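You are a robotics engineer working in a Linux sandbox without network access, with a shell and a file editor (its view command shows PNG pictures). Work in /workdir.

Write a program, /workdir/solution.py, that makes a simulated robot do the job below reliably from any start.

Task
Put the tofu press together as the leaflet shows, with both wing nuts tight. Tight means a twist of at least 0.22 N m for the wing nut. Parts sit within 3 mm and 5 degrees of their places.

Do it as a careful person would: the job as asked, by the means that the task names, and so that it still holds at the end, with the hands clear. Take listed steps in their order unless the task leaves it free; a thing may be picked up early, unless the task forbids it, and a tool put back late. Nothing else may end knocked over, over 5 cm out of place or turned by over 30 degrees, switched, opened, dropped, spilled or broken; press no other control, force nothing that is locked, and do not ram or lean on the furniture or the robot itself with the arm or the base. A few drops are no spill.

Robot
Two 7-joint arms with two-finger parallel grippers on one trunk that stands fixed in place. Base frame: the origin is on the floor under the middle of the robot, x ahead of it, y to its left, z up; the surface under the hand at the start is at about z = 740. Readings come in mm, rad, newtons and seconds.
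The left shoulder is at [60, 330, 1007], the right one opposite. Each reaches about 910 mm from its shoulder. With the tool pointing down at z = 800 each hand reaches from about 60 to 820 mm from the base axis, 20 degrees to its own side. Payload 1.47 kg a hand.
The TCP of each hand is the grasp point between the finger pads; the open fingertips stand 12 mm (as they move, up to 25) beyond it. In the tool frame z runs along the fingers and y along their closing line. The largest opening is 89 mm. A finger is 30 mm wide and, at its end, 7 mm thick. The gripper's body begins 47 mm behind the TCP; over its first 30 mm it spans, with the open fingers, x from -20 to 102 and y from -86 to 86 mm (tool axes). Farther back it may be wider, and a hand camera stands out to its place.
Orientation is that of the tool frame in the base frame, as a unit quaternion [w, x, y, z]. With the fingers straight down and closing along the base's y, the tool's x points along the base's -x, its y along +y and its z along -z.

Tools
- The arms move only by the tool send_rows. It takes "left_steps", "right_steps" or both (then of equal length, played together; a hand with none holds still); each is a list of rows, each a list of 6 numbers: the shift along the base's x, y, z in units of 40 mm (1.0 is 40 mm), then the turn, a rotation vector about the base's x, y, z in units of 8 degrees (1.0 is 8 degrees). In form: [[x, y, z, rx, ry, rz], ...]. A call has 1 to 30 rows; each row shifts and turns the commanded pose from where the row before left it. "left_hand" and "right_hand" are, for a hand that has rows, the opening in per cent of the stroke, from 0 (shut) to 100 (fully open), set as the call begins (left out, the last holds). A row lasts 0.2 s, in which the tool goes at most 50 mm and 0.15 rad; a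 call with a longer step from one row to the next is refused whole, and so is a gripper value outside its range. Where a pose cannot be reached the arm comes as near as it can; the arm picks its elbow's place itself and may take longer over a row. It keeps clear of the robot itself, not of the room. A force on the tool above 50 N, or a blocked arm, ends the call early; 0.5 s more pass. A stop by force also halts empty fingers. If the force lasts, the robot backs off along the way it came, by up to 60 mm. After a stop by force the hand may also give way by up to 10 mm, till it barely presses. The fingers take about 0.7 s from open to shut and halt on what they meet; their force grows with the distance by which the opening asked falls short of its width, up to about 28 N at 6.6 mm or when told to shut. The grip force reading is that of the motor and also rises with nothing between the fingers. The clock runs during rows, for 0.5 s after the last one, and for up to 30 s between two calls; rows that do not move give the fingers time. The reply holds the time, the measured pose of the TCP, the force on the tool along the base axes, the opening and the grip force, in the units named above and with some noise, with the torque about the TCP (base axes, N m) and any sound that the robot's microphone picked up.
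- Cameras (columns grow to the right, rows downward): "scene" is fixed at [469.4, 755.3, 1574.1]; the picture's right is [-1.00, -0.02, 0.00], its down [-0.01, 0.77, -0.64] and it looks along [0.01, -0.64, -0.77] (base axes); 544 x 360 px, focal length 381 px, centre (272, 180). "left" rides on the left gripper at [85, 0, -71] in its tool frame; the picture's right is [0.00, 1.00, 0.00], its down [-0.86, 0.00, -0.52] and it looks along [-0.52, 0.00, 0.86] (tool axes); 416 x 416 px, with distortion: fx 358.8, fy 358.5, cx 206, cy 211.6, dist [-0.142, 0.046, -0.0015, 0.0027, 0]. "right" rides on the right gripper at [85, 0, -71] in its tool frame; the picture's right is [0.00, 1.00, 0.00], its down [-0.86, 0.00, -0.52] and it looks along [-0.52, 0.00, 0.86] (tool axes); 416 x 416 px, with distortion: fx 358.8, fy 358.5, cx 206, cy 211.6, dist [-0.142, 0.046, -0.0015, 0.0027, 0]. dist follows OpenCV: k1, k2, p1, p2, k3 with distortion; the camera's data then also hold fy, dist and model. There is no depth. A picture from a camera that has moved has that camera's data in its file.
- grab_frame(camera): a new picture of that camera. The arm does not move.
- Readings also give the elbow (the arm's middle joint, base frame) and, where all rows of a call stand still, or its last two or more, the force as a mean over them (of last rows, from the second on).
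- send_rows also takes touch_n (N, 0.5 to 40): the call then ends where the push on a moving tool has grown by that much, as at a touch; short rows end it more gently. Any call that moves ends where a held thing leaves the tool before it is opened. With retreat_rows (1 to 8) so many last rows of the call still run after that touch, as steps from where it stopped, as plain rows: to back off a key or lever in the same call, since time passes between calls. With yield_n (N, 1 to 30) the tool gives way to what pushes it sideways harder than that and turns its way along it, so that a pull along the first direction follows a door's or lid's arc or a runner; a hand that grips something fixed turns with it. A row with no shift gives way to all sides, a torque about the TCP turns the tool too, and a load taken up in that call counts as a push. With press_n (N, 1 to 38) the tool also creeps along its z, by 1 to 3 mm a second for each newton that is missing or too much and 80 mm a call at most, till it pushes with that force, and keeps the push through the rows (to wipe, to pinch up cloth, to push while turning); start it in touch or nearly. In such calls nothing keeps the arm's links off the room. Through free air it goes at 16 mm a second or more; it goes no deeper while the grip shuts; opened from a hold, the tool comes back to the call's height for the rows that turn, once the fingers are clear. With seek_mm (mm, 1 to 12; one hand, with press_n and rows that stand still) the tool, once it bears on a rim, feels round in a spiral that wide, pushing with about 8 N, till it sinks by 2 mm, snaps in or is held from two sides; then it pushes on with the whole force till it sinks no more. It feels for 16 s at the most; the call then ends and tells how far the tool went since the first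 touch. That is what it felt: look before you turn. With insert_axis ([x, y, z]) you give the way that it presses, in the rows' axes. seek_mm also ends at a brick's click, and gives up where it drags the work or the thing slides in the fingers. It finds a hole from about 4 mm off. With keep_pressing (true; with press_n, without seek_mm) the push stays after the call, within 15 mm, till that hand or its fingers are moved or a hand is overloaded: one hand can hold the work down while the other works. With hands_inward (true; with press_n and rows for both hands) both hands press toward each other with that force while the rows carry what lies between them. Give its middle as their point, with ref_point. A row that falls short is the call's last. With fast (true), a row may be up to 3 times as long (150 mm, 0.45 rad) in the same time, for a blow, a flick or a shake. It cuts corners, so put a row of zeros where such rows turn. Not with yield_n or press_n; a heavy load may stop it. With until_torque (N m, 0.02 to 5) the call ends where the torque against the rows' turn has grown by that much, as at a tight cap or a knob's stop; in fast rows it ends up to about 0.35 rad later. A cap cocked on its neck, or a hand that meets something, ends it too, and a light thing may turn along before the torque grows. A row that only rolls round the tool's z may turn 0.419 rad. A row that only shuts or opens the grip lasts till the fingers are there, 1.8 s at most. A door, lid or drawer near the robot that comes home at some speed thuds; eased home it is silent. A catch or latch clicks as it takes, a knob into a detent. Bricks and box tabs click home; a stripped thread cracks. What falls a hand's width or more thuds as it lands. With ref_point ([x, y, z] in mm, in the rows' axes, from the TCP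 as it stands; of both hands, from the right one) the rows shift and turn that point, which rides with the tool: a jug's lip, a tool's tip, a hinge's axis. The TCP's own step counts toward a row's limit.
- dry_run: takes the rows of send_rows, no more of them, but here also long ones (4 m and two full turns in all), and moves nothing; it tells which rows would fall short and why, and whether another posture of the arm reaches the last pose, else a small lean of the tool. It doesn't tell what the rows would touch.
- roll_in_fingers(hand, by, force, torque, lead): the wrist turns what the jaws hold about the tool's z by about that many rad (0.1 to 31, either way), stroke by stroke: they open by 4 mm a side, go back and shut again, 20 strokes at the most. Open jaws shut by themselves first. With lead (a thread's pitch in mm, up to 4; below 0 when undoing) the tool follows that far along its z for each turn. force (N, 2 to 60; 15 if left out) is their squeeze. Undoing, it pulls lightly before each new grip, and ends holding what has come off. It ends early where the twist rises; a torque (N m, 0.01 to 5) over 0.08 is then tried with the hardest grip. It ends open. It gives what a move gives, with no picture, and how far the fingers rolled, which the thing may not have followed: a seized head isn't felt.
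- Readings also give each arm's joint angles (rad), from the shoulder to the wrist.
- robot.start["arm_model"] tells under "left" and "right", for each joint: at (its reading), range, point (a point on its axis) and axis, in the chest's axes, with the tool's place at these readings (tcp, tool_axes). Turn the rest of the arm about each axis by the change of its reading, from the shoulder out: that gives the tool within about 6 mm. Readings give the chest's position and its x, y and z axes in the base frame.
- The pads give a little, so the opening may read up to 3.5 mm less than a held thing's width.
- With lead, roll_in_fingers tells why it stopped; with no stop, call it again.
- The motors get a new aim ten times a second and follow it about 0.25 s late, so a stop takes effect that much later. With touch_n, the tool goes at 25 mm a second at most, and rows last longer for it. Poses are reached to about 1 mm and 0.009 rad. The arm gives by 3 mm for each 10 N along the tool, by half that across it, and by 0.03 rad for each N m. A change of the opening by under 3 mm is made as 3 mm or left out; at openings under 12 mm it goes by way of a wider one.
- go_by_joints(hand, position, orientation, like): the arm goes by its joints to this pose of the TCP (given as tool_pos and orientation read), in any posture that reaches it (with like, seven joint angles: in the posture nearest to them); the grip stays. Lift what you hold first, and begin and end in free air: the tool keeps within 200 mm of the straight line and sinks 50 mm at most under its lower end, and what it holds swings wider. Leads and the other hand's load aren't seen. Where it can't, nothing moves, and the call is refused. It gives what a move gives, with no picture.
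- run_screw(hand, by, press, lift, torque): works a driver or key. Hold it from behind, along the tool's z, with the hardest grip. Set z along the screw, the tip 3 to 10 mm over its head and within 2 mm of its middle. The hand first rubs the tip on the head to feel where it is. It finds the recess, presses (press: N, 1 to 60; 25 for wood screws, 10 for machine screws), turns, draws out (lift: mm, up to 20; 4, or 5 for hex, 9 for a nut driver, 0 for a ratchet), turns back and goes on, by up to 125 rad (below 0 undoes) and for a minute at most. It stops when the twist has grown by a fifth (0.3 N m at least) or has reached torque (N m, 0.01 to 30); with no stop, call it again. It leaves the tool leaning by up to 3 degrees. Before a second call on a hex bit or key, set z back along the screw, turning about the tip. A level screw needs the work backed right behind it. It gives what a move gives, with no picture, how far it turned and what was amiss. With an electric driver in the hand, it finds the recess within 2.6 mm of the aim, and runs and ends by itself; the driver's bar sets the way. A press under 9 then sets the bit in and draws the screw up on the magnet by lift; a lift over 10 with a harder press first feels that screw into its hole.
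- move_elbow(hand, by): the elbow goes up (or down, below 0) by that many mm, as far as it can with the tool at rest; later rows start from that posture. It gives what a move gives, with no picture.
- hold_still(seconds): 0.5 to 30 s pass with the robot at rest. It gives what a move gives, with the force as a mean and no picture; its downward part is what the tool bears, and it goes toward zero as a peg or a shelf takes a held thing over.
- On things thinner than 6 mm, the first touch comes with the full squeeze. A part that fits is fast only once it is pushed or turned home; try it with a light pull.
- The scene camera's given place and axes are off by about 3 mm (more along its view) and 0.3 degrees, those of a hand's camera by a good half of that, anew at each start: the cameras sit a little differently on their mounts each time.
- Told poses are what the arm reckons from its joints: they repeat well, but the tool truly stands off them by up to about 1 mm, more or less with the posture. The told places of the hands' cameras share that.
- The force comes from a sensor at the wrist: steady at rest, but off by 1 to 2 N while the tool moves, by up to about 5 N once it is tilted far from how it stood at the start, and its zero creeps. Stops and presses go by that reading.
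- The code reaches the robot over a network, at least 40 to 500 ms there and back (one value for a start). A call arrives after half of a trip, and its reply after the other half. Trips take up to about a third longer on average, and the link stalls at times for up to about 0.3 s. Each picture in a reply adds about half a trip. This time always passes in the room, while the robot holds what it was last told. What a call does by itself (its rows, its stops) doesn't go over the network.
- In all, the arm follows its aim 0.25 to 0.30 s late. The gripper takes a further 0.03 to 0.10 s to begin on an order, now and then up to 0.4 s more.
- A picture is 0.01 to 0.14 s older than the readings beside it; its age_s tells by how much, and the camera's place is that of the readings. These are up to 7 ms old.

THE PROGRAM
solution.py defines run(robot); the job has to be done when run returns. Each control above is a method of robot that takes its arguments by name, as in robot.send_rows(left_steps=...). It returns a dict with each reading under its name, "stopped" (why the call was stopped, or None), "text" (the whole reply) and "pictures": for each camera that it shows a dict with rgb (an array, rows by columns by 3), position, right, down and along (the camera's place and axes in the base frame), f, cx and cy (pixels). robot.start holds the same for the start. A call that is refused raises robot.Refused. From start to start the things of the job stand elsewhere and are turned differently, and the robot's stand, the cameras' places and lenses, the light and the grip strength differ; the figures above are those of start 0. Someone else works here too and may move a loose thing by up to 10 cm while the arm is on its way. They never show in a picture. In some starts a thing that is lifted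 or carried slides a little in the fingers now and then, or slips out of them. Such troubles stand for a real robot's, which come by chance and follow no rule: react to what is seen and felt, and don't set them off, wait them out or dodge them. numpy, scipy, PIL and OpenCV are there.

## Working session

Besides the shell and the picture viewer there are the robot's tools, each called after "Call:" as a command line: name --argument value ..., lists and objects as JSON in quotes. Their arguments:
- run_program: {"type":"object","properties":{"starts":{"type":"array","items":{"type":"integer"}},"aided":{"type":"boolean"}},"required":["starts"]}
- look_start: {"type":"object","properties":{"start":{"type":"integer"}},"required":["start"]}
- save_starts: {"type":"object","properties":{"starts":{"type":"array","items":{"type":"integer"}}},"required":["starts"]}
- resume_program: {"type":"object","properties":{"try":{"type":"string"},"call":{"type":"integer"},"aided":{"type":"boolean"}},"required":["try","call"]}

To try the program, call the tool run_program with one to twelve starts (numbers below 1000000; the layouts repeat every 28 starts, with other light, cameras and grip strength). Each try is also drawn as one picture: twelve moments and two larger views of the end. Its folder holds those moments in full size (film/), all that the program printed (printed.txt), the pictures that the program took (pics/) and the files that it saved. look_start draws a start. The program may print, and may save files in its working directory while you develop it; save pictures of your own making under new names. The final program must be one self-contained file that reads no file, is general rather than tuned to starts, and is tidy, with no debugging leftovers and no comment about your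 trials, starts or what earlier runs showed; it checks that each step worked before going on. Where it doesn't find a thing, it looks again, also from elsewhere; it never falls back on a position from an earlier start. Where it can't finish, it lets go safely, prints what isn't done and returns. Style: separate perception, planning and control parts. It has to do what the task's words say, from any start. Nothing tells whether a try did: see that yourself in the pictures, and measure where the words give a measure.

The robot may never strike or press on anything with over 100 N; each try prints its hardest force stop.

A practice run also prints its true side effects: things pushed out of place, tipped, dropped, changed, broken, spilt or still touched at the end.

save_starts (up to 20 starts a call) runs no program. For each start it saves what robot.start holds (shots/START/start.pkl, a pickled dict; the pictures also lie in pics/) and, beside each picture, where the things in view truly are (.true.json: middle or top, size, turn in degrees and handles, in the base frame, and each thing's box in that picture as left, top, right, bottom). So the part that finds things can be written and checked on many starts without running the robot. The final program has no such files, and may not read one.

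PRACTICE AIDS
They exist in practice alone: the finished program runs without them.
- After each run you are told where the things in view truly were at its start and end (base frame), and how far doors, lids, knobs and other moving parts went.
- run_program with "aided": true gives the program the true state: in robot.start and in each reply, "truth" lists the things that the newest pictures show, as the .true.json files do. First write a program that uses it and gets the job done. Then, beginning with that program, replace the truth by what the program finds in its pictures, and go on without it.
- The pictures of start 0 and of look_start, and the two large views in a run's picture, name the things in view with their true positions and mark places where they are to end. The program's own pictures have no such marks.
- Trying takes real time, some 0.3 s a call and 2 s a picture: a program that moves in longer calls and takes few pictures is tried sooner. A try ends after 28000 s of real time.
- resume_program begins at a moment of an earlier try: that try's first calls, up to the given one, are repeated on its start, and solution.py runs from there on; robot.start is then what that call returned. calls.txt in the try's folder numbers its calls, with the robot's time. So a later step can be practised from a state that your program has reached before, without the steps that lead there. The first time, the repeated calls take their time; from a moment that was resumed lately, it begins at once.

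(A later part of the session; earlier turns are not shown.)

```bash
cd /workdir && cat src/p_control.py src/m_plan.py src/e_scene.py
```

```text
# ======================================================================================
# Control: the two arms.
# ======================================================================================
ROW_UNITS = np.r_[[40.0] * 3, [np.radians(8)] * 3]
STILL = np.zeros(6)


class Link:
    """The robot and its latest readings."""

    def __init__(self, robot):
        self.robot, self.readings = robot, dict(robot.start)

    def call(self, control, **arguments):
        try:
            reply = getattr(self.robot, control)(**arguments)
        except self.robot.Refused as refusal:
            raise Trouble(f"{control} was refused: {refusal}")
        record(self, control, arguments, reply)  #DEV
        if "left_tool_pos" in reply:
            self.readings = reply
        return reply


class Arm:
    """One arm with its gripper and camera."""

    def __init__(self, link, side):
        self.link, self.side = link, side
        self.kinematics = Kinematics(link.robot.start, side)
        self.lens = Lens(link.robot.start["pictures"][side], self.tool)
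        outward = np.sign(self.kinematics.shoulder[1])
        self.home = pose([440, 490 * outward, 1015], yawed(180 + 30 * outward))
        self.held = self.in_hand = self.held_width = None

    def read(self, name):
        return self.link.readings[f"{self.side}_{name}"]

    @property
    def tool(self):
        w, x, y, z = self.read("orientation")
        return pose(self.read("tool_pos"), Rotation.from_quat([x, y, z, w]).as_matrix())

    @property
    def joints(self):
        return np.array(self.read("joint angles"), float)

    @property
    def width(self):
        return float(self.read("gripper_width"))

    def shape(self):
        """The hand and what it holds, in the tool frame."""
        shape = hand_shape(self.width)
        return shape.add(self.held.kind.shape, self.in_hand) if self.held else shape

    def send(self, steps, width=None, **options):
        """Play steps (mm and rad) as rows; gives the reason why they were stopped, if they were."""
        rows = (np.array(steps) / ROW_UNITS).tolist()
        if width is not None:
            options[f"{self.side}_hand"] = float(np.clip(100 * width / STROKE, 0, 100))
        for first in range(0, len(rows), 30):
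            stopped = self.link.call("send_rows", **{f"{self.side}_steps": rows[first:first + 30]}, **options)["stopped"]
            if stopped:
                return stopped
        return None

    def steps_through(self, waypoints, stride):
        steps, at, q = [], self.tool, self.joints
        for waypoint in waypoints:
            poses = [at] + self.kinematics.path(q, at, waypoint, stride)
            steps += [offset(a, b) for a, b in zip(poses, poses[1:])] + [STILL]
            at, q = waypoint, self.kinematics.solve([waypoint])[0][0] if len(waypoints) > 1 else q
        return steps

    def move(self, *waypoints, width=None):
        """Go through free air along straight lines, coming down the last bit by feel, and check the arrival."""
        *earlier, goal = waypoints
        way = offset(earlier[-1] if earlier else self.tool, goal)
        last_bit = way * min(1, 35 / max(np.linalg.norm(way[:3]), 1)) if way[2] < -5 and goal[2, 3] < 930 else STILL
        stopped = self.send(self.steps_through(earlier + [nudged(goal, -last_bit)], 32), width)
        if not stopped and last_bit.any():
            stopped = self.creep(offset(self.tool, goal), 10)
        distance, spin = gap(self.tool, goal)
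        self.check_hold()
        if stopped or distance > 8 or spin > 4:
            raise Trouble(f"the {self.side} hand was stopped {distance:.0f} mm and {spin:.0f} degrees from its aim")

    def creep(self, step, force, stride=5.0):
        """Make a small step slowly, or stop where the push has grown by this force; tells whether it has."""
        rows = int(max(np.linalg.norm(step[:3]) / stride, np.linalg.norm(step[3:]) / 0.04)) + 1
        return bool(self.send([step / rows] * rows + [STILL], touch_n=force))

    def settle(self, goal, within=0.8, points=np.zeros((1, 3)), tries=4):
        """Creep up on a near pose until these points of the tool frame are in place; tells whether the way was free."""
        for attempt in range(tries):
            miss = (apply(goal, points) - apply(self.tool, points)) * [1, 1, 0.4]
            if np.linalg.norm(miss, axis=1).max() < within and gap(self.tool, goal)[1] < 0.7:
                break
            if self.creep(offset(self.tool, goal) * (0.6 if attempt else 1), 6):
                return False
        return True

    def roll(self, degrees, per_row, **options):
        """Turn about the vertical, anticlockwise from above; gives how far it went and whether it was stopped."""
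        rows, before = int(abs(degrees) / per_row) + 1, self.joints[6]
        stopped = self.send([np.r_[0, 0, 0, np.radians(degrees / rows) * Z]] * rows + [STILL], **options)
        return (np.degrees(self.joints[6] - before) if stopped else degrees), bool(stopped)

    def natural(self):
        """The posture with the elbow up for the tool's pose, and whether the arm has strayed far from it."""
        q = self.kinematics.solve([self.tool])[0][0]
        elbows = self.kinematics.forward(np.array([q, self.joints]))[1][:, 3]
        return q, abs(self.joints[2]) > 1.4 or np.linalg.norm(elbows[0] - elbows[1]) > 120

    def straighten(self):
        """Bring the arm back to its natural posture if it can, the tool staying where it is."""
        with contextlib.suppress(Trouble):
            self.link.call("move_elbow", hand=self.side, by=200)
        with contextlib.suppress(Trouble):
            self.link.call("go_by_joints", hand=self.side, position=self.read("tool_pos"),
                           orientation=self.read("orientation"), like=self.natural()[0].tolist())

    def twist(self):
        return self.read("ft_torque")[2]

    def feel(self, shift, force, stride=3.0):
        return self.creep(np.r_[shift, 0, 0, 0], force, stride)

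    def holds(self):
        """Whether the opening still is that of the grip that was taken."""
        return self.held is not None and abs(self.width - self.held_width) < 3.5

    def check_hold(self):
        if self.held and not self.holds():
            raise Trouble(f"the {self.held.kind.name} has slipped out")

    def grip(self, width):
        self.send([STILL] * 3, width)

    def look(self):
        picture = self.link.call("grab_frame", camera=self.side)["pictures"][self.side]
        return View(self.lens, picture, self.tool, self.width)


class Mover:
    """Takes one arm at a time about the scene, the other one keeping out of its way."""

    def __init__(self, robot, scene):
        self.link, self.scene = Link(robot), scene
        self.arms = [Arm(self.link, side) for side in ("left", "right")]
        for arm in self.arms:
            foot = pose(arm.kinematics.shoulder)
            scene.walls.append((Shape().box([-90, -90, -300], [80, 90, 0]), foot))

    def other(self, arm):
        return self.arms[arm is self.arms[0]]

    def obstacles(self, arm, without=(), beside=False):
        """What the arm must keep clear of, with the other hand parked or, beside it, where it is."""
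        other = self.other(arm)
        hand = Shape().add(other.shape(), grow=15), other.tool if beside else other.home
        return self.scene.obstacles(without, [hand])

    def obstacles_without(self, part):
        """For each arm, and under None for both, what is in the way of taking a part."""
        return {None: self.scene.obstacles([part]), **{arm: self.obstacles(arm, [part]) for arm in self.arms}}

    def park(self, arm):
        if gap(arm.tool, arm.home)[0] > 20:
            self.go(arm, arm.home, True)
        if abs(arm.joints[2]) > 0.9 or arm.natural()[1]:
            arm.straighten()

    def travel(self, arm, goal, beside=False, width=None):
        if not beside:
            self.park(self.other(arm))
        if not arm.held and gap(arm.tool, goal)[0] > 60 and arm.natural()[1]:
            self.park(arm)
        self.go(arm, goal, beside, width)

    def go(self, arm, goal, beside, width=None):
        shape = arm.shape() if width is None else arm.shape().add(finger_shape(width))
        arm.move(*route(arm, goal, self.obstacles(arm, beside=beside), shape), width=width)

    def view(self, target, distance, arms=None, earlier=(), probes=None, beside=False):
        """Take a picture of the target, from another side than the earlier views."""
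        eyes, options = [v.eye for v in earlier], []
        for arm in arms or self.arms:
            extra = 4 * (gap(arm.tool, arm.home)[0] < 20)
            obstacles = self.obstacles(arm, beside=beside)
            options += [(cost + extra, arm, tool)
                        for cost, tool in viewpoints(arm, target, distance, obstacles, eyes, probes)[:3]]
        for _, arm, tool in sorted(options, key=lambda option: option[0]):
            try:
                self.travel(arm, tool, beside, STROKE)
                return arm.look()
            except Trouble as trouble:
                print(f"Trying another viewpoint: {trouble}")
        if distance > 420:
            raise Trouble("no viewpoint can be reached")
        nearer = target + 25 * unit((np.array([400, 0, 0]) - target) * [1, 1, 0])
        return self.view(nearer, distance + 35, arms, earlier, probes, beside)


class Trouble(Exception):
    """A step did not work out."""


def yawed(yaw, pitch=0.0):
    """The hand pointing down; at yaw 0 its camera is on the robot's side."""
    return turn(Z, yaw) @ turn(Y, pitch) @ DOWN


def backed(T, by):
    """A tool pose (or several) drawn back along its fingers."""
    return T @ pose(-by * Z)


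def strain(kinematics, tools, obstacles):
    """How awkward each tool pose is for an arm; infinite where it cannot be taken."""
    q, spare = kinematics.solve(tools)
    joints = kinematics.forward(q)[1]
    links = np.stack([joints[:, 3], (joints[:, 3] + joints[:, 4]) / 2, joints[:, 4]], 1)
    room = obstacles.distance(links, 100).min(1)
    roll = np.abs(q[:, 6])
    cost = 25 * np.maximum(roll - 1.9, 0) + 0.15 * np.maximum(50 - spare, 0) + 0.01 * np.maximum(250 - spare, 0)
    cost += 20 * np.clip(0.35 - q[:, 5], 0, 0.7) + 10 * np.maximum(np.abs(q[:, 4]) - 1.3, 0)
    elbow_behind = kinematics.shoulder[0] - joints[:, 3, 0]
    cost += 0.3 * np.maximum(elbow_behind - 20, 0)
    fine = (spare > 4) & (roll < 2.75) & (room > 75) & (elbow_behind < 115) & (np.abs(q[:, 2]) < 1.1)
    return np.where(fine, cost, np.inf)


def viewpoints(arm, target, distance, obstacles, eyes=(), probes=None, load=None):
    """Tool poses from which the arm's camera sees the target well, unlike the given eyes; best first."""
    camera = arm.lens.mount
    tools = np.array([pose(target, yawed(yaw, pitch)) @ pose(-camera[:3, 3] - distance * camera[:3, 2])
                      for yaw in range(0, 360, 20) for pitch in (-12, 3, 18)])
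    places = (tools @ camera)[:, :3, 3]
    cost = strain(arm.kinematics, tools, obstacles)
    cost[obstacles.clearance(load or hand_shape(STROKE), tools) < 20] = np.inf
    probes = np.array([target + 10 * Z]) if probes is None else probes
    for i in np.flatnonzero(np.isfinite(cost)):
        shift, spin = gap(arm.tool, tools[i])
        cost[i] += 0.01 * shift + 0.03 * spin + 40 * obstacles.hides(probes, places[i], 0, 3).mean()
        cost[i] += sum(0.6 * max(0, 45 - angle(places[i] - target, eye - target)) for eye in eyes)
    return [(cost[i], tools[i]) for i in np.argsort(cost) if np.isfinite(cost[i])]


def route(arm, goal, obstacles, shape, margin=14.0):
    """Waypoints that take a shape in the arm's tool frame to the goal, clear of the obstacles."""
    start, kinematics = arm.tool, arm.kinematics
    ends = obstacles.clearance(shape, [start, goal])

    def within_reach(T):
        for _ in range(12):
            if kinematics.solve([T])[1][0] > 5:
                break
            T = shifted(T, 12 * unit((kinematics.shoulder - T[:3, 3] + 247 * T[:3, 2]) * [1, 1, 0]))
        return T

    def room(a, b, q):
        return obstacles.clearance(shape, kinematics.path(q, a, b, 12, 0.06, 0.06)).min()

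    distance, spin = gap(start, goal)
    if room(start, goal, arm.joints) >= (min(margin, ends.min() - 1) if distance < 60 and spin < 20 else margin):
        return [goal]
    lowest = max(start[2, 3], goal[2, 3])
    for height in lowest + np.array([0, 25, 50, 80, 115, 150, 200]):
        up, over = (within_reach(raised(T, height - T[2, 3])) for T in (start, goal))
        if (room(up, over, arm.joints) >= margin and room(start, up, arm.joints) >= min(2, ends[0] - 0.7)
                and room(over, goal, kinematics.solve([over])[0][0]) >= min(2, ends[1] - 0.7)):
            return [up, over, goal]
    raise Trouble("no free way for the hand")


class Part:
    """One part of the kit: loose at a pose, or on its seat at a pose relative to the base."""

    def __init__(self, kind, T):
        self.kind, self.pose = kind, T
        self.seat = self.on_base = None
        self.held = self.inspected = False
        self.failed = []

    def blame(self, arm, grip):
        """What it costs to take this part much as in an attempt that failed."""
        return sum(15 * (np.linalg.norm(offset(hold, grip.hold) * [1, 1, 1, 30, 30, 30]) < 12) + 2 * (side is arm)
                   for side, hold in self.failed)


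class Scene:
    """What is known of the table and of everything on it."""

    def __init__(self):
        self.table_z, self.base, self.mat = TABLE_Z, None, None
        self.parts, self.racks, self.walls = [], [], []
        self.unexplored = [(Shape().box([150, -900, 0], [1200, 900, 165]).box([680, -900, 0], [1200, 900, 270]),
                            pose([0, 0, TABLE_Z]))]

    def loose(self, kind):
        return [p for p in self.parts if p.kind is kind and not p.seat]

    def missing(self, kind):
        return sum(seat.kind is kind for seat in SEATS) - sum(part.kind is kind for part in self.parts)

    def seated(self):
        return [p for p in self.parts if p.seat]

    def free_seats(self, kind):
        return [seat for seat in SEATS if seat.kind is kind and all(p.seat is not seat for p in self.parts)]

    def move_base(self, T):
        self.base = T
        for part in self.seated():
            part.pose = T @ part.on_base

    def things(self, without=()):
        """The placed shapes of the kit and its racks."""
        base = [(BASE.shape, self.base)] if self.base is not None and BASE not in without else []
        return base + self.racks + [(p.kind.shape, p.pose) for p in self.parts if not (p.held or p in without)]

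    def has_room(self, kind, T):
        """Whether a part at T would keep out of the known things."""
        return (Solids(self.things() + self.walls).distance(apply(T, 0.8 * kind.skin)) < 0).mean() < 0.1

    def floor(self):
        return [(TABLE, pose([0, 0, self.table_z]))] + ([(MAT, self.mat)] if self.mat is not None else [])

    def obstacles(self, without=(), more=()):
        return Solids(self.things(without) + self.floor() + self.walls + self.unexplored + list(more))

    def ground(self, with_press=True):
        """A function that gives the height of what a loose part could lie on."""
        if self.mat is None:
            return lambda spots: np.full(spots.shape[:-1], self.table_z + MAT_THICKNESS)
        heights = np.full((1300, 1800), self.table_z, np.float32)
        press = [(Shape().box([-150, -70, -1], [150, 70, 0]), self.base)]
        press += [(p.kind.shape, p.pose) for p in self.seated()]
        boxes = [c for shape, T in [(MAT, self.mat)] + press * with_press for c in apply(T, shape.corners())]
        for corners in sorted(boxes, key=lambda c: c[:, 2].max()):
            hull = cv2.convexHull((8 * (corners[:, 1::-1] + [900, 0])).astype(np.int32))
            cv2.fillConvexPoly(heights, hull, float(np.sort(corners[:, 2])[4:].mean()), cv2.LINE_8, 3)

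        def height(spots):
            cell = np.clip(spots + [0.5, 900.5], 0, [1299, 1799]).astype(int)
            return heights[cell[..., 0], cell[..., 1]]

        return height
```

```bash
cd /workdir && cat src/d_vision.py
```

```text
# ======================================================================================
# Perception: pictures, material colours, fitting shapes to edges, searching for parts.
# ======================================================================================
# Colours of the materials against the mat's: log(R/G), log(G/B), log(G); middles and spreads.
SWATCHES = {
    "mat": [((0.00, 0.00, -0.05), (0.04, 0.03, 0.25)), ((0.00, 0.04, -0.7), (0.05, 0.05, 0.3))],
    "table": [((0.35, 0.00, -0.15), (0.02, 0.025, 0.22)), ((0.35, 0.02, -0.7), (0.03, 0.035, 0.25))],
    "dark": [((0.49, -0.01, -0.35), (0.04, 0.04, 0.2)), ((0.51, 0.12, -1.15), (0.07, 0.07, 0.25))],
    "light": [((0.44, 0.28, -0.25), (0.035, 0.05, 0.22)), ((0.35, 0.15, 0.35), (0.06, 0.04, 0.15))],
    "brass": [((0.33, 0.9, -0.8), (0.13, 0.22, 0.35)), ((0.39, 0.52, 0.05), (0.05, 0.08, 0.22)),
              ((0.29, 0.35, 0.35), (0.06, 0.05, 0.18)), ((0.18, 0.55, -0.55), (0.1, 0.13, 0.25))],
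    "white": [((0.21, -0.17, 0.5), (0.03, 0.04, 0.18)), ((0.21, -0.1, 0.0), (0.045, 0.04, 0.25))],
    "black": [((0.26, -0.11, -1.15), (0.035, 0.045, 0.3))],
}
SIZE = 480
CENTRE = SIZE / 2


class Lens:
    """A hand's camera: how to straighten its pictures, and how it truly sits on the tool."""

    def __init__(self, picture, tool):
        self.f = float(picture["f"])
        told = np.array([[self.f, 0, picture["cx"]], [0, picture.get("fy", self.f), picture["cy"]], [0, 0, 1]])
        ideal = np.array([[self.f, 0, CENTRE], [0, self.f, CENTRE], [0, 0, 1]])
        bend = np.array(picture.get("dist", np.zeros(5)), float)
        self.maps = cv2.initUndistortRectifyMap(told, bend, None, ideal, (SIZE, SIZE), cv2.CV_32FC1)
        rows, columns = picture["rgb"].shape[:2]
        self.valid = (self.maps[0] > 3) & (self.maps[0] < columns - 4) & (self.maps[1] > 3) & (self.maps[1] < rows - 4)
        self.mount = inv(tool) @ self.told_pose(picture)
        self.error = np.zeros(6)
        self.mat_colour = np.array([118.0, 143.0, 113.0])

    @staticmethod
    def told_pose(picture):
        return pose(picture["position"], orthonormal(np.array([picture[k] for k in ("right", "down", "along")]).T))

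    def balance(self, rgb):
        """The mat's colour in this picture, or as last seen."""
        r, g, b = small = rgb[::4, ::4].reshape(-1, 3).T + 4.0
        green = (g > 1.08 * r) & (g > b) & (g > 50) & (b > 0.72 * r)
        if green.sum() > 300:
            self.mat_colour = np.median(small[:, green], 1)
        return self.mat_colour


class View:
    """One straightened picture, with the place of its camera and of the fingers in it."""

    def __init__(self, lens, picture, tool, width):
        self.lens, self.told, self.tool = lens, Lens.told_pose(picture), tool
        self.fingers, self.pads = (finger_shape(width), tool), pad_outline(width)
        self.balance = lens.balance(picture["rgb"])
        self.image = cv2.remap(picture["rgb"].astype(np.float32), *lens.maps, cv2.INTER_CUBIC).clip(0, 255)
        self.shares = {}
        self.place()

    def place(self, shift=(0.0, 0.0, 0.0)):
        self.shift = np.array(shift)
        self.pose = shifted(self.told @ nudged(np.eye(4), self.lens.error), shift)
        self.eye, self.to_camera = self.pose[:3, 3], inv(self.pose)

    def project(self, points):
        c = apply(self.to_camera, points)
        return CENTRE + self.lens.f * c[..., :2] / np.maximum(c[..., 2:], 5)

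    def at(self, layer, points):
        """A layer's values where these points show; the layer's corner value stands for outside."""
        u = np.clip(self.project(points) + 0.5, 0, SIZE - 1).astype(int)
        return layer[u[..., 1], u[..., 0]]

    def share(self, material):
        """How likely each pixel is to show this material, from 0 to 255."""
        if not self.shares:
            logs = np.log((cv2.GaussianBlur(self.image, (0, 0), 0.7) + 4) / self.balance.astype(np.float32))
            tones = [logs[..., 0] - logs[..., 1], logs[..., 1] - logs[..., 2], logs[..., 1]]
            odds = {name: sum((1 + sum(((t - m) / s) ** 2 for t, m, s in zip(tones, middle, spread)) / 6) ** -4.5
                              / float(np.prod(spread) * len(swatches)) for middle, spread in swatches)
                    for name, swatches in SWATCHES.items()}
            total = sum(odds.values()) + 1e-3
            self.shares.update({name: (255 * o / total * self.lens.valid).astype(np.uint8) for name, o in odds.items()})
        return self.shares[material]

    def outline(self, placed, grow=0):
        """The pixels that these placed shapes cover."""
        mask = np.zeros((SIZE, SIZE), np.uint8)
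        for shape, T in placed:
            for corners in self.project(apply(T, shape.corners())):
                hull = cv2.convexHull((corners.clip(-4000, 4000) * 8).astype(np.int32))
                cv2.fillConvexPoly(mask, hull, 1, cv2.LINE_8, 3)
        return (cv2.dilate(mask, np.ones((2 * grow + 1,) * 2, np.uint8)) if grow else mask) > 0

    def evidence(self, material, known):
        """For each pixel, from -1 to 1, whether it shows a not yet known thing of this material."""
        share = self.share(material).astype(np.float32)
        if material == "brass":
            share = share + 0.3 * self.share("light")
        elif material == "light":
            share = share + 0.5 * self.share("brass")
        layer = (share / 127.5 - 1).astype(np.float32)
        others = self.outline([(s, T) for s, T in known if s.colour not in (material, None)], 1)
        layer[others] = np.clip(layer[others], -0.3, 0.3 if material == "brass" else 1)
        layer[self.outline([(s, T) for s, T in known if s.colour in (material, None)] + [self.fingers], 2)] = 0
        return layer * self.lens.valid


class EdgeMatch:
    """The edges of a placed shape that a view should show, each paired with an edge in the picture."""

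    def __init__(self, shape, T, view, blockers, reach):
        R, points = T[:3, :3], apply(T, shape.edge)
        sight = unit(view.eye - points) @ R
        a, b = (shape.face_a * sight).sum(1), (shape.face_b * sight).sum(1)
        rim = ((a > 0) != (b > 0)) & ~shape.inner
        shown = np.where(shape.inner, a > 0.15, rim | ((np.minimum(a, b) > 0.06) & ~shape.smooth))
        i = np.flatnonzero(shown & view.at(view.lens.valid, points))
        i = i[~Solids([(shape, T)]).hides(points[i], view.eye, -0.2, 1.5)]
        i = i[~Solids([view.fingers] * (shape.colour != "black")).hides(points[i], view.eye, 1.0)]
        i = i[~blockers.hides(points[i], view.eye, 0.3, 2.5)]
        self.view, self.local, self.rim, self.count = view, shape.edge[i], rim[i], len(i)
        self.normal, self.target = np.zeros((2, self.count, 2))
        self.trust, self.support = np.zeros((2, self.count))
        if self.count:
            spot = view.project(points[i])
            along = unit(view.project(points[i] + 0.1 * shape.tangent[i] @ R.T) - spot)
            outward = view.project(points[i] + 0.1 * (shape.face_a[i] + shape.face_b[i]) @ R.T) - spot
            self.normal = along[:, ::-1] * [1, -1]
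            self.normal *= np.where((self.normal * outward).sum(1) < 0, -1, 1)[:, None]
            onto_a = ((view.project(points[i] - 0.1 * shape.face_b[i] @ R.T) - spot) * self.normal).sum(1)
            more_lit = (shape.face_a[i] - shape.face_b[i]) @ R[2]
            brighter = np.sign(onto_a * more_lit) * (np.abs(more_lit) > 0.5) * ~self.rim * (shape.colour != "brass")
            self.scan(spot, along, shape.colour, shape.inner[i], brighter, reach)

    def scan(self, spot, along, material, inner, brighter, reach):
        """Look across each edge for the best step in colour; faces that look up are the brighter ones."""
        steps = np.arange(-reach - 3, reach + 3.01, 0.5)
        line = spot[:, None] + steps[:, None] * self.normal[:, None]

        def sample(layer, aside=0.0, how=cv2.INTER_LINEAR):
            grid = (line + aside * along[:, None]).astype(np.float32)
            return cv2.remap(layer, grid[..., 0], grid[..., 1], how)

        colour = sum(sample(self.view.image, k, cv2.INTER_CUBIC) for k in (-1, 0, 1)) / 3
        change = colour[:, 6:-4] - colour[:, 4:-6]
        hue = change - change.mean(2, keepdims=True)
        slope = np.sqrt((change ** 2).sum(2) + 8 * (hue ** 2).sum(2))
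        peak = (slope[:, 1:-1] >= slope[:, 2:]) & (slope[:, 1:-1] >= slope[:, :-2])
        strength = slope[:, 1:-1] / (slope[:, 1:-1] + 6 + 0.1 * colour[:, 6:-6].mean(2))
        own = sample(self.view.share(material)) / 255
        inside = np.maximum(own[:, 1:-11], own[:, 3:-9])
        outside = np.minimum(own[:, 11:-1], own[:, 9:-3])
        fits = np.where(self.rim[:, None], (0.3 + 0.7 * inside) * (1 - 0.4 * outside),
                        0.3 + 0.5 * np.where(inner[:, None], np.maximum(inside, outside), (inside + outside) / 2))
        fits = fits * np.where(change[:, 1:-1].sum(2) * brighter[:, None] < 0, 0.35, 1)
        steps = steps[6:-6]
        merit = peak * strength ** 2 * fits * (sample(self.view.lens.valid.astype(np.uint8))[:, 6:-6] > 0)
        k, n = (merit * np.exp(-(steps / (0.75 * reach)) ** 2 / 2)).argmax(1), np.arange(self.count)
        before, here, after = slope[n, k], slope[n, k + 1], slope[n, k + 2]
        away = steps[k] + np.clip(0.25 * (after - before) / np.maximum(2 * here - before - after, 1e-3), -0.5, 0.5)
        self.target = spot + away[:, None] * self.normal
        self.trust = np.minimum(1, 2.5 * merit[n, k])
        self.support = self.trust * np.exp(-(away / 0.9) ** 2 / 2)

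    def terms(self, T, reach):
        """Normal equations for steps of the shape, the view and the lens; outlines may look fat or thin."""
        points = apply(T, self.local)
        c = apply(self.view.to_camera, points)
        miss = ((self.target - self.view.project(points)) * self.normal).sum(1)
        pull = np.c_[self.normal, -(self.normal * c[:, :2]).sum(1) / c[:, 2]] * self.view.lens.f / c[:, 2:]
        world = pull @ self.view.pose[:3, :3].T
        rows = np.c_[world, np.cross(points - T[:3, 3], world), -world, -pull, -np.cross(c, pull), miss]
        weights = self.trust / (1 + (miss / (0.35 * reach)) ** 2) ** 2 * min(1.0, (2 / reach) ** 2)
        fat = (weights * self.rim) @ rows
        return rows.T @ (rows * weights[:, None]) - np.outer(fat, fat) / (weights @ self.rim + 0.4 ** -2)


def doubt(shift, spin, R=np.eye(3)):
    """The weight of a belief in a pose: spreads in mm and degrees, along and about the axes R."""
    spreads = np.r_[np.broadcast_to(shift, 3), np.radians(np.broadcast_to(spin, 3))]
    axes = np.kron(np.eye(2), R)
    return axes @ np.diag(spreads ** -2.0) @ axes.T


class Fit:
    """A shape, a belief in its pose (which may go with a carrier's), and what pictures make of it."""

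    def __init__(self, shape, guess, belief, start=None, carrier=None):
        self.shape, self.guess, self.belief, self.carrier = shape, guess, belief, carrier
        self.pose = guess if start is None else start
        self.count, self.quality, self.spread = 0, 0.0, None

    def expected(self):
        return self.carrier.pose @ inv(self.carrier.guess) @ self.guess if self.carrier else self.guess


def belief_terms(fits, size):
    """The normal equations of the beliefs alone."""
    H, g = np.zeros((size, size)), np.zeros(size)
    for i, fit in enumerate(fits):
        J = np.eye(6, size, 6 * i)
        if fit.carrier:
            k = 6 * fits.index(fit.carrier)
            J[:, k:k + 6] = -np.eye(6)
            J[:3, k + 3:k + 6] = np.cross(np.eye(3), fit.pose[:3, 3] - fit.carrier.pose[:3, 3])
        H += J.T @ fit.belief @ J
        g += J.T @ fit.belief @ offset(fit.pose, fit.expected())
    return H, g


def adjust(fits, views, known, reaches=(8, 5, 3, 2, 1.5), slack=0.4, calibrate=False):
    """Move shapes, and the views within their slack, until the shapes' edges lie on the pictures' edges."""
    views, n = [copy.copy(v) for v in views], 6 * len(fits)
    size = n + 3 * len(views) + 6
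    firmness = np.r_[np.repeat(np.broadcast_to(slack, len(views)) ** -2.0, 3),
                     np.diag(doubt((1.5, 1.5, 3), 0.2)) * (1 if calibrate else 1e6)]

    def match(reach):
        blockers = [Solids(known + [(f.shape, f.pose) for f in fits if f is not fit]) for fit in fits]
        return [(i, j, EdgeMatch(fit.shape, fit.pose, view, blockers[i], reach))
                for i, fit in enumerate(fits) for j, view in enumerate(views)]

    for reach in reaches:
        matches = [m for m in match(reach) if m[2].count]
        pads = [EdgeMatch(v.pads, shifted(v.tool, v.shift), v, Solids([]), 1.5 * reach) for v in views * calibrate]
        for _ in range(3):
            H, g = belief_terms(fits, size)
            for view, edges in zip(views, pads):
                terms = edges.terms(shifted(view.tool, view.shift), 1.5 * reach) / len(views)
                H[-6:, -6:] += terms[9:-1, 9:-1]
                g[-6:] += terms[9:-1, -1]
            H[n:, n:] += np.diag(firmness)
            g[n:] -= firmness * np.concatenate([v.shift for v in views] + [views[0].lens.error * calibrate])
            for i, j, edges in matches:
                terms = edges.terms(fits[i].pose, reach)
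                k = np.r_[6 * i:6 * i + 6, n + 3 * j:n + 3 * j + 3, size - 6:size]
                H[np.ix_(k, k)] += terms[:-1, :-1]
                g[k] += terms[:-1, -1]
            step = np.linalg.solve(H, g)
            for i, fit in enumerate(fits):
                fit.pose = nudged(fit.pose, step[6 * i:6 * i + 6])
            if calibrate:
                views[0].lens.error = views[0].lens.error + step[-6:]
            for j, view in enumerate(views):
                view.place(view.shift + step[n + 3 * j:n + 3 * j + 3])
    matches, spread = match(1.5), np.linalg.inv(H)
    for i, fit in enumerate(fits):
        own = [edges for k, _, edges in matches if k == i]
        fit.count = sum(edges.count for edges in own)
        fit.quality = sum(edges.support.sum() for edges in own) / (fit.count + 10)
        fit.spread = spread[6 * i:6 * i + 6, 6 * i:6 * i + 6]
    return fits[0]


def covered(layer, view, corners):
    """The sum of a layer over the pixels that these boxes cover, in square mm at their distance."""
    spots = view.project(corners)
    low = np.clip(spots.min((0, 1)), 0, SIZE - 1).astype(int)
    high = np.clip(spots.max((0, 1)) + 2, 1, SIZE).astype(int)
    patch = layer[low[1]:high[1], low[0]:high[0]]
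    if not patch.size:
        return 0.0
    mask = np.zeros(patch.shape, np.uint8)
    for box in ((spots - low).clip(-4000, 4000) * 8).astype(np.int32):
        cv2.fillConvexPoly(mask, cv2.convexHull(box), 1, cv2.LINE_8, 3)
    return float(patch[mask > 0].sum()) * (np.linalg.norm(corners.mean((0, 1)) - view.eye) / view.lens.f) ** 2


def best_apart(positions, rotations, scores, spacing, degrees, count):
    """Indices of the best scores, leaving out those that lie much as a better one does."""
    left, chosen = np.argsort(-scores), []
    while len(left) and len(chosen) < count:
        chosen.append(left[0])
        alike = np.einsum("nij,ij->n", rotations[left], rotations[left[0]]) > 1 + 2 * np.cos(np.radians(degrees))
        left = left[~(alike & (np.linalg.norm(positions[left] - positions[left[0]], axis=1) < spacing))]
    return np.array(chosen, int)


def leaders(positions, scores, each):
    """Indices of the best scores, with at most so many from each 50 mm square."""
    cells = (positions[:, :2] // 50) @ [1, 1000]
    order = np.lexsort((-scores, cells))
    order = order[np.arange(len(order)) - np.searchsorted(cells[order], cells[order]) < each]
    return order[np.argsort(-scores[order])]


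class Search:
    """Looks in several views for parts of one kind that lie on the ground beside the known things."""

    def __init__(self, kind, views, known, ground, askew=False, covered_by=()):
        self.kind, self.views, self.ground, self.known, self.askew = kind, views, ground, known, askew
        self.layers = [v.evidence(kind.shape.colour, known) * (1 - sum(v.share(c) / 255 for c in covered_by))
                       for v in views]
        if kind.shape.colour == "white":
            for view, layer in zip(views, self.layers):
                labels = ndimage.label(ndimage.binary_opening(layer > 0, iterations=2))[0]
                largest = 12 * (kind.radius * view.lens.f / (view.eye[2] - TABLE_Z - 20)) ** 2
                layer[(np.bincount(labels.ravel()) > largest)[labels] & (labels > 0)] = 0
        self.boxes, self.attitudes = kind.shape.corners(), kind.attitudes(askew)
        self.feet = kind.corners[np.unique((kind.corners @ self.attitudes[:, 2].T).argsort(0)[:4])]

    def rest_height(self, spots, R):
        feet = self.feet @ R.T
        return (self.ground(spots[..., None, :] + feet[:, :2]) - feet[:, 2]).max(-1)

    def cover(self, T, layers=None):
        placed = apply(T, self.boxes)
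        return sum(covered(layer, v, placed) for v, layer in zip(self.views, layers or self.layers))

    def spots(self, low, high):
        """Places between low and high where the views show something of the part's colour."""
        axes = [np.arange(a, b + 1, self.kind.step) for a, b in zip(low, high)]
        spots = np.stack(np.meshgrid(*axes), -1).reshape(-1, 2)
        grown = [cv2.dilate(layer, np.ones((7, 7), np.uint8)) for layer in self.layers]
        lifts = np.unique(np.round(-(self.feet @ self.attitudes[:, 2].T).min(0) / 8) * 8)
        heat = np.max([sum(v.at(g, np.c_[spots, self.ground(spots) + lift]) for v, g in zip(self.views, grown))
                       for lift in lifts], 0)
        return spots[np.argsort(-heat)[:min(500000 // len(self.attitudes), (heat > 0.5).sum())]]

    def guesses(self, spots, count):
        """Rough poses over these spots that cover the most evidence, no one place getting all of them."""
        kind = self.kind
        at = np.vstack([np.c_[spots, self.rest_height(spots, R)] for R in self.attitudes])
        R, scores = np.repeat(self.attitudes, len(spots), 0), 0
        order = np.random.default_rng(0).permutation(len(kind.skin))
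        for probes, each, keep in ((order[:8], 2500, 20000), (order[8:70], 400, 3000)):
            points = at[:, None] + 0.85 * kind.skin[probes] @ R.transpose(0, 2, 1)
            scores = scores + sum(v.at(layer, points).sum(1) for v, layer in zip(self.views, self.layers))
            best = leaders(at, scores, each)[:keep]
            at, R, scores = at[best], R[best], scores[best]
        best = best_apart(at, R, scores, 1.5 * kind.step, min(25, 700 / kind.radius), 600)
        best = best[leaders(at[best], scores[best], 40)[:200]]
        at, R = at[best], R[best]
        scores = np.array([self.cover(pose(p, r)) for p, r in zip(at, R)])
        best = best_apart(at, R, scores, max(3 * kind.step, 0.4 * kind.radius), 35, 60)
        best = best[leaders(at[best], scores[best], 5 if kind.small else 2)[:count]]
        return [pose(at[i], R[i]) for i in best if scores[i] > 0]

    def climb(self, T):
        """Slide and turn a pose on the ground to where it covers the most evidence."""
        best, size = self.cover(T), float(self.kind.step)
        for _ in range(25):
            before = best
            long = unit(T[:3, 0] * [1, 1, 0] + 1e-6 * X)
            for way in (np.r_[long, 0, 0, 0], np.r_[np.cross(Z, long), 0, 0, 0], np.r_[0, 0, 0, Z / self.kind.radius]):
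                for sign in (1, -1):
                    trial = nudged(T, sign * size * way)
                    trial[2, 3] = self.rest_height(trial[:2, 3], trial[:3, :3])
                    score = self.cover(trial)
                    if score > best:
                        T, best = trial, score
                        break
            size /= 2 if best == before else 1
            if size < 0.7:
                break
        return T

    def examine(self, guess):
        """The fit near a guess, with how purely it covers evidence."""
        shape = self.kind.shape
        views = [v for v in self.views if v.at(v.lens.valid, apply(guess, self.kind.skin)).mean() > 0.2]
        tilt = 1 if np.abs(guess[2, :3]).max() > 0.999 and not (self.kind.small or self.askew) else 10
        views = views or self.views
        rough = adjust([Fit(shape, guess, doubt((5, 5, 0.3 * tilt), (tilt, tilt, 10)))], views, self.known, (6, 4))
        fit = adjust([Fit(shape, rough.pose, doubt((5, 5, 2), 10))], views, self.known, (4, 3, 2, 2))
        fit.purity = self.purity(fit.pose)
        return fit

    def purity(self, T):
        """How far the pixels that a part at T would cover have its colour, from -1 to 1."""
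        return self.cover(T) / (self.cover(T, [np.abs(layer) for layer in self.layers]) + 120)

    def run(self, low, high, count=10):
        """The fits found between low and high, the best borne out first."""
        spots = self.spots(low, high)
        fits = [self.examine(self.climb(T)) for T in self.guesses(spots, count)] if len(spots) else []
        fits = [f for f in fits if f.purity > 0.1 and f.count > 25]
        return sorted(fits, key=lambda f: -f.quality)
```

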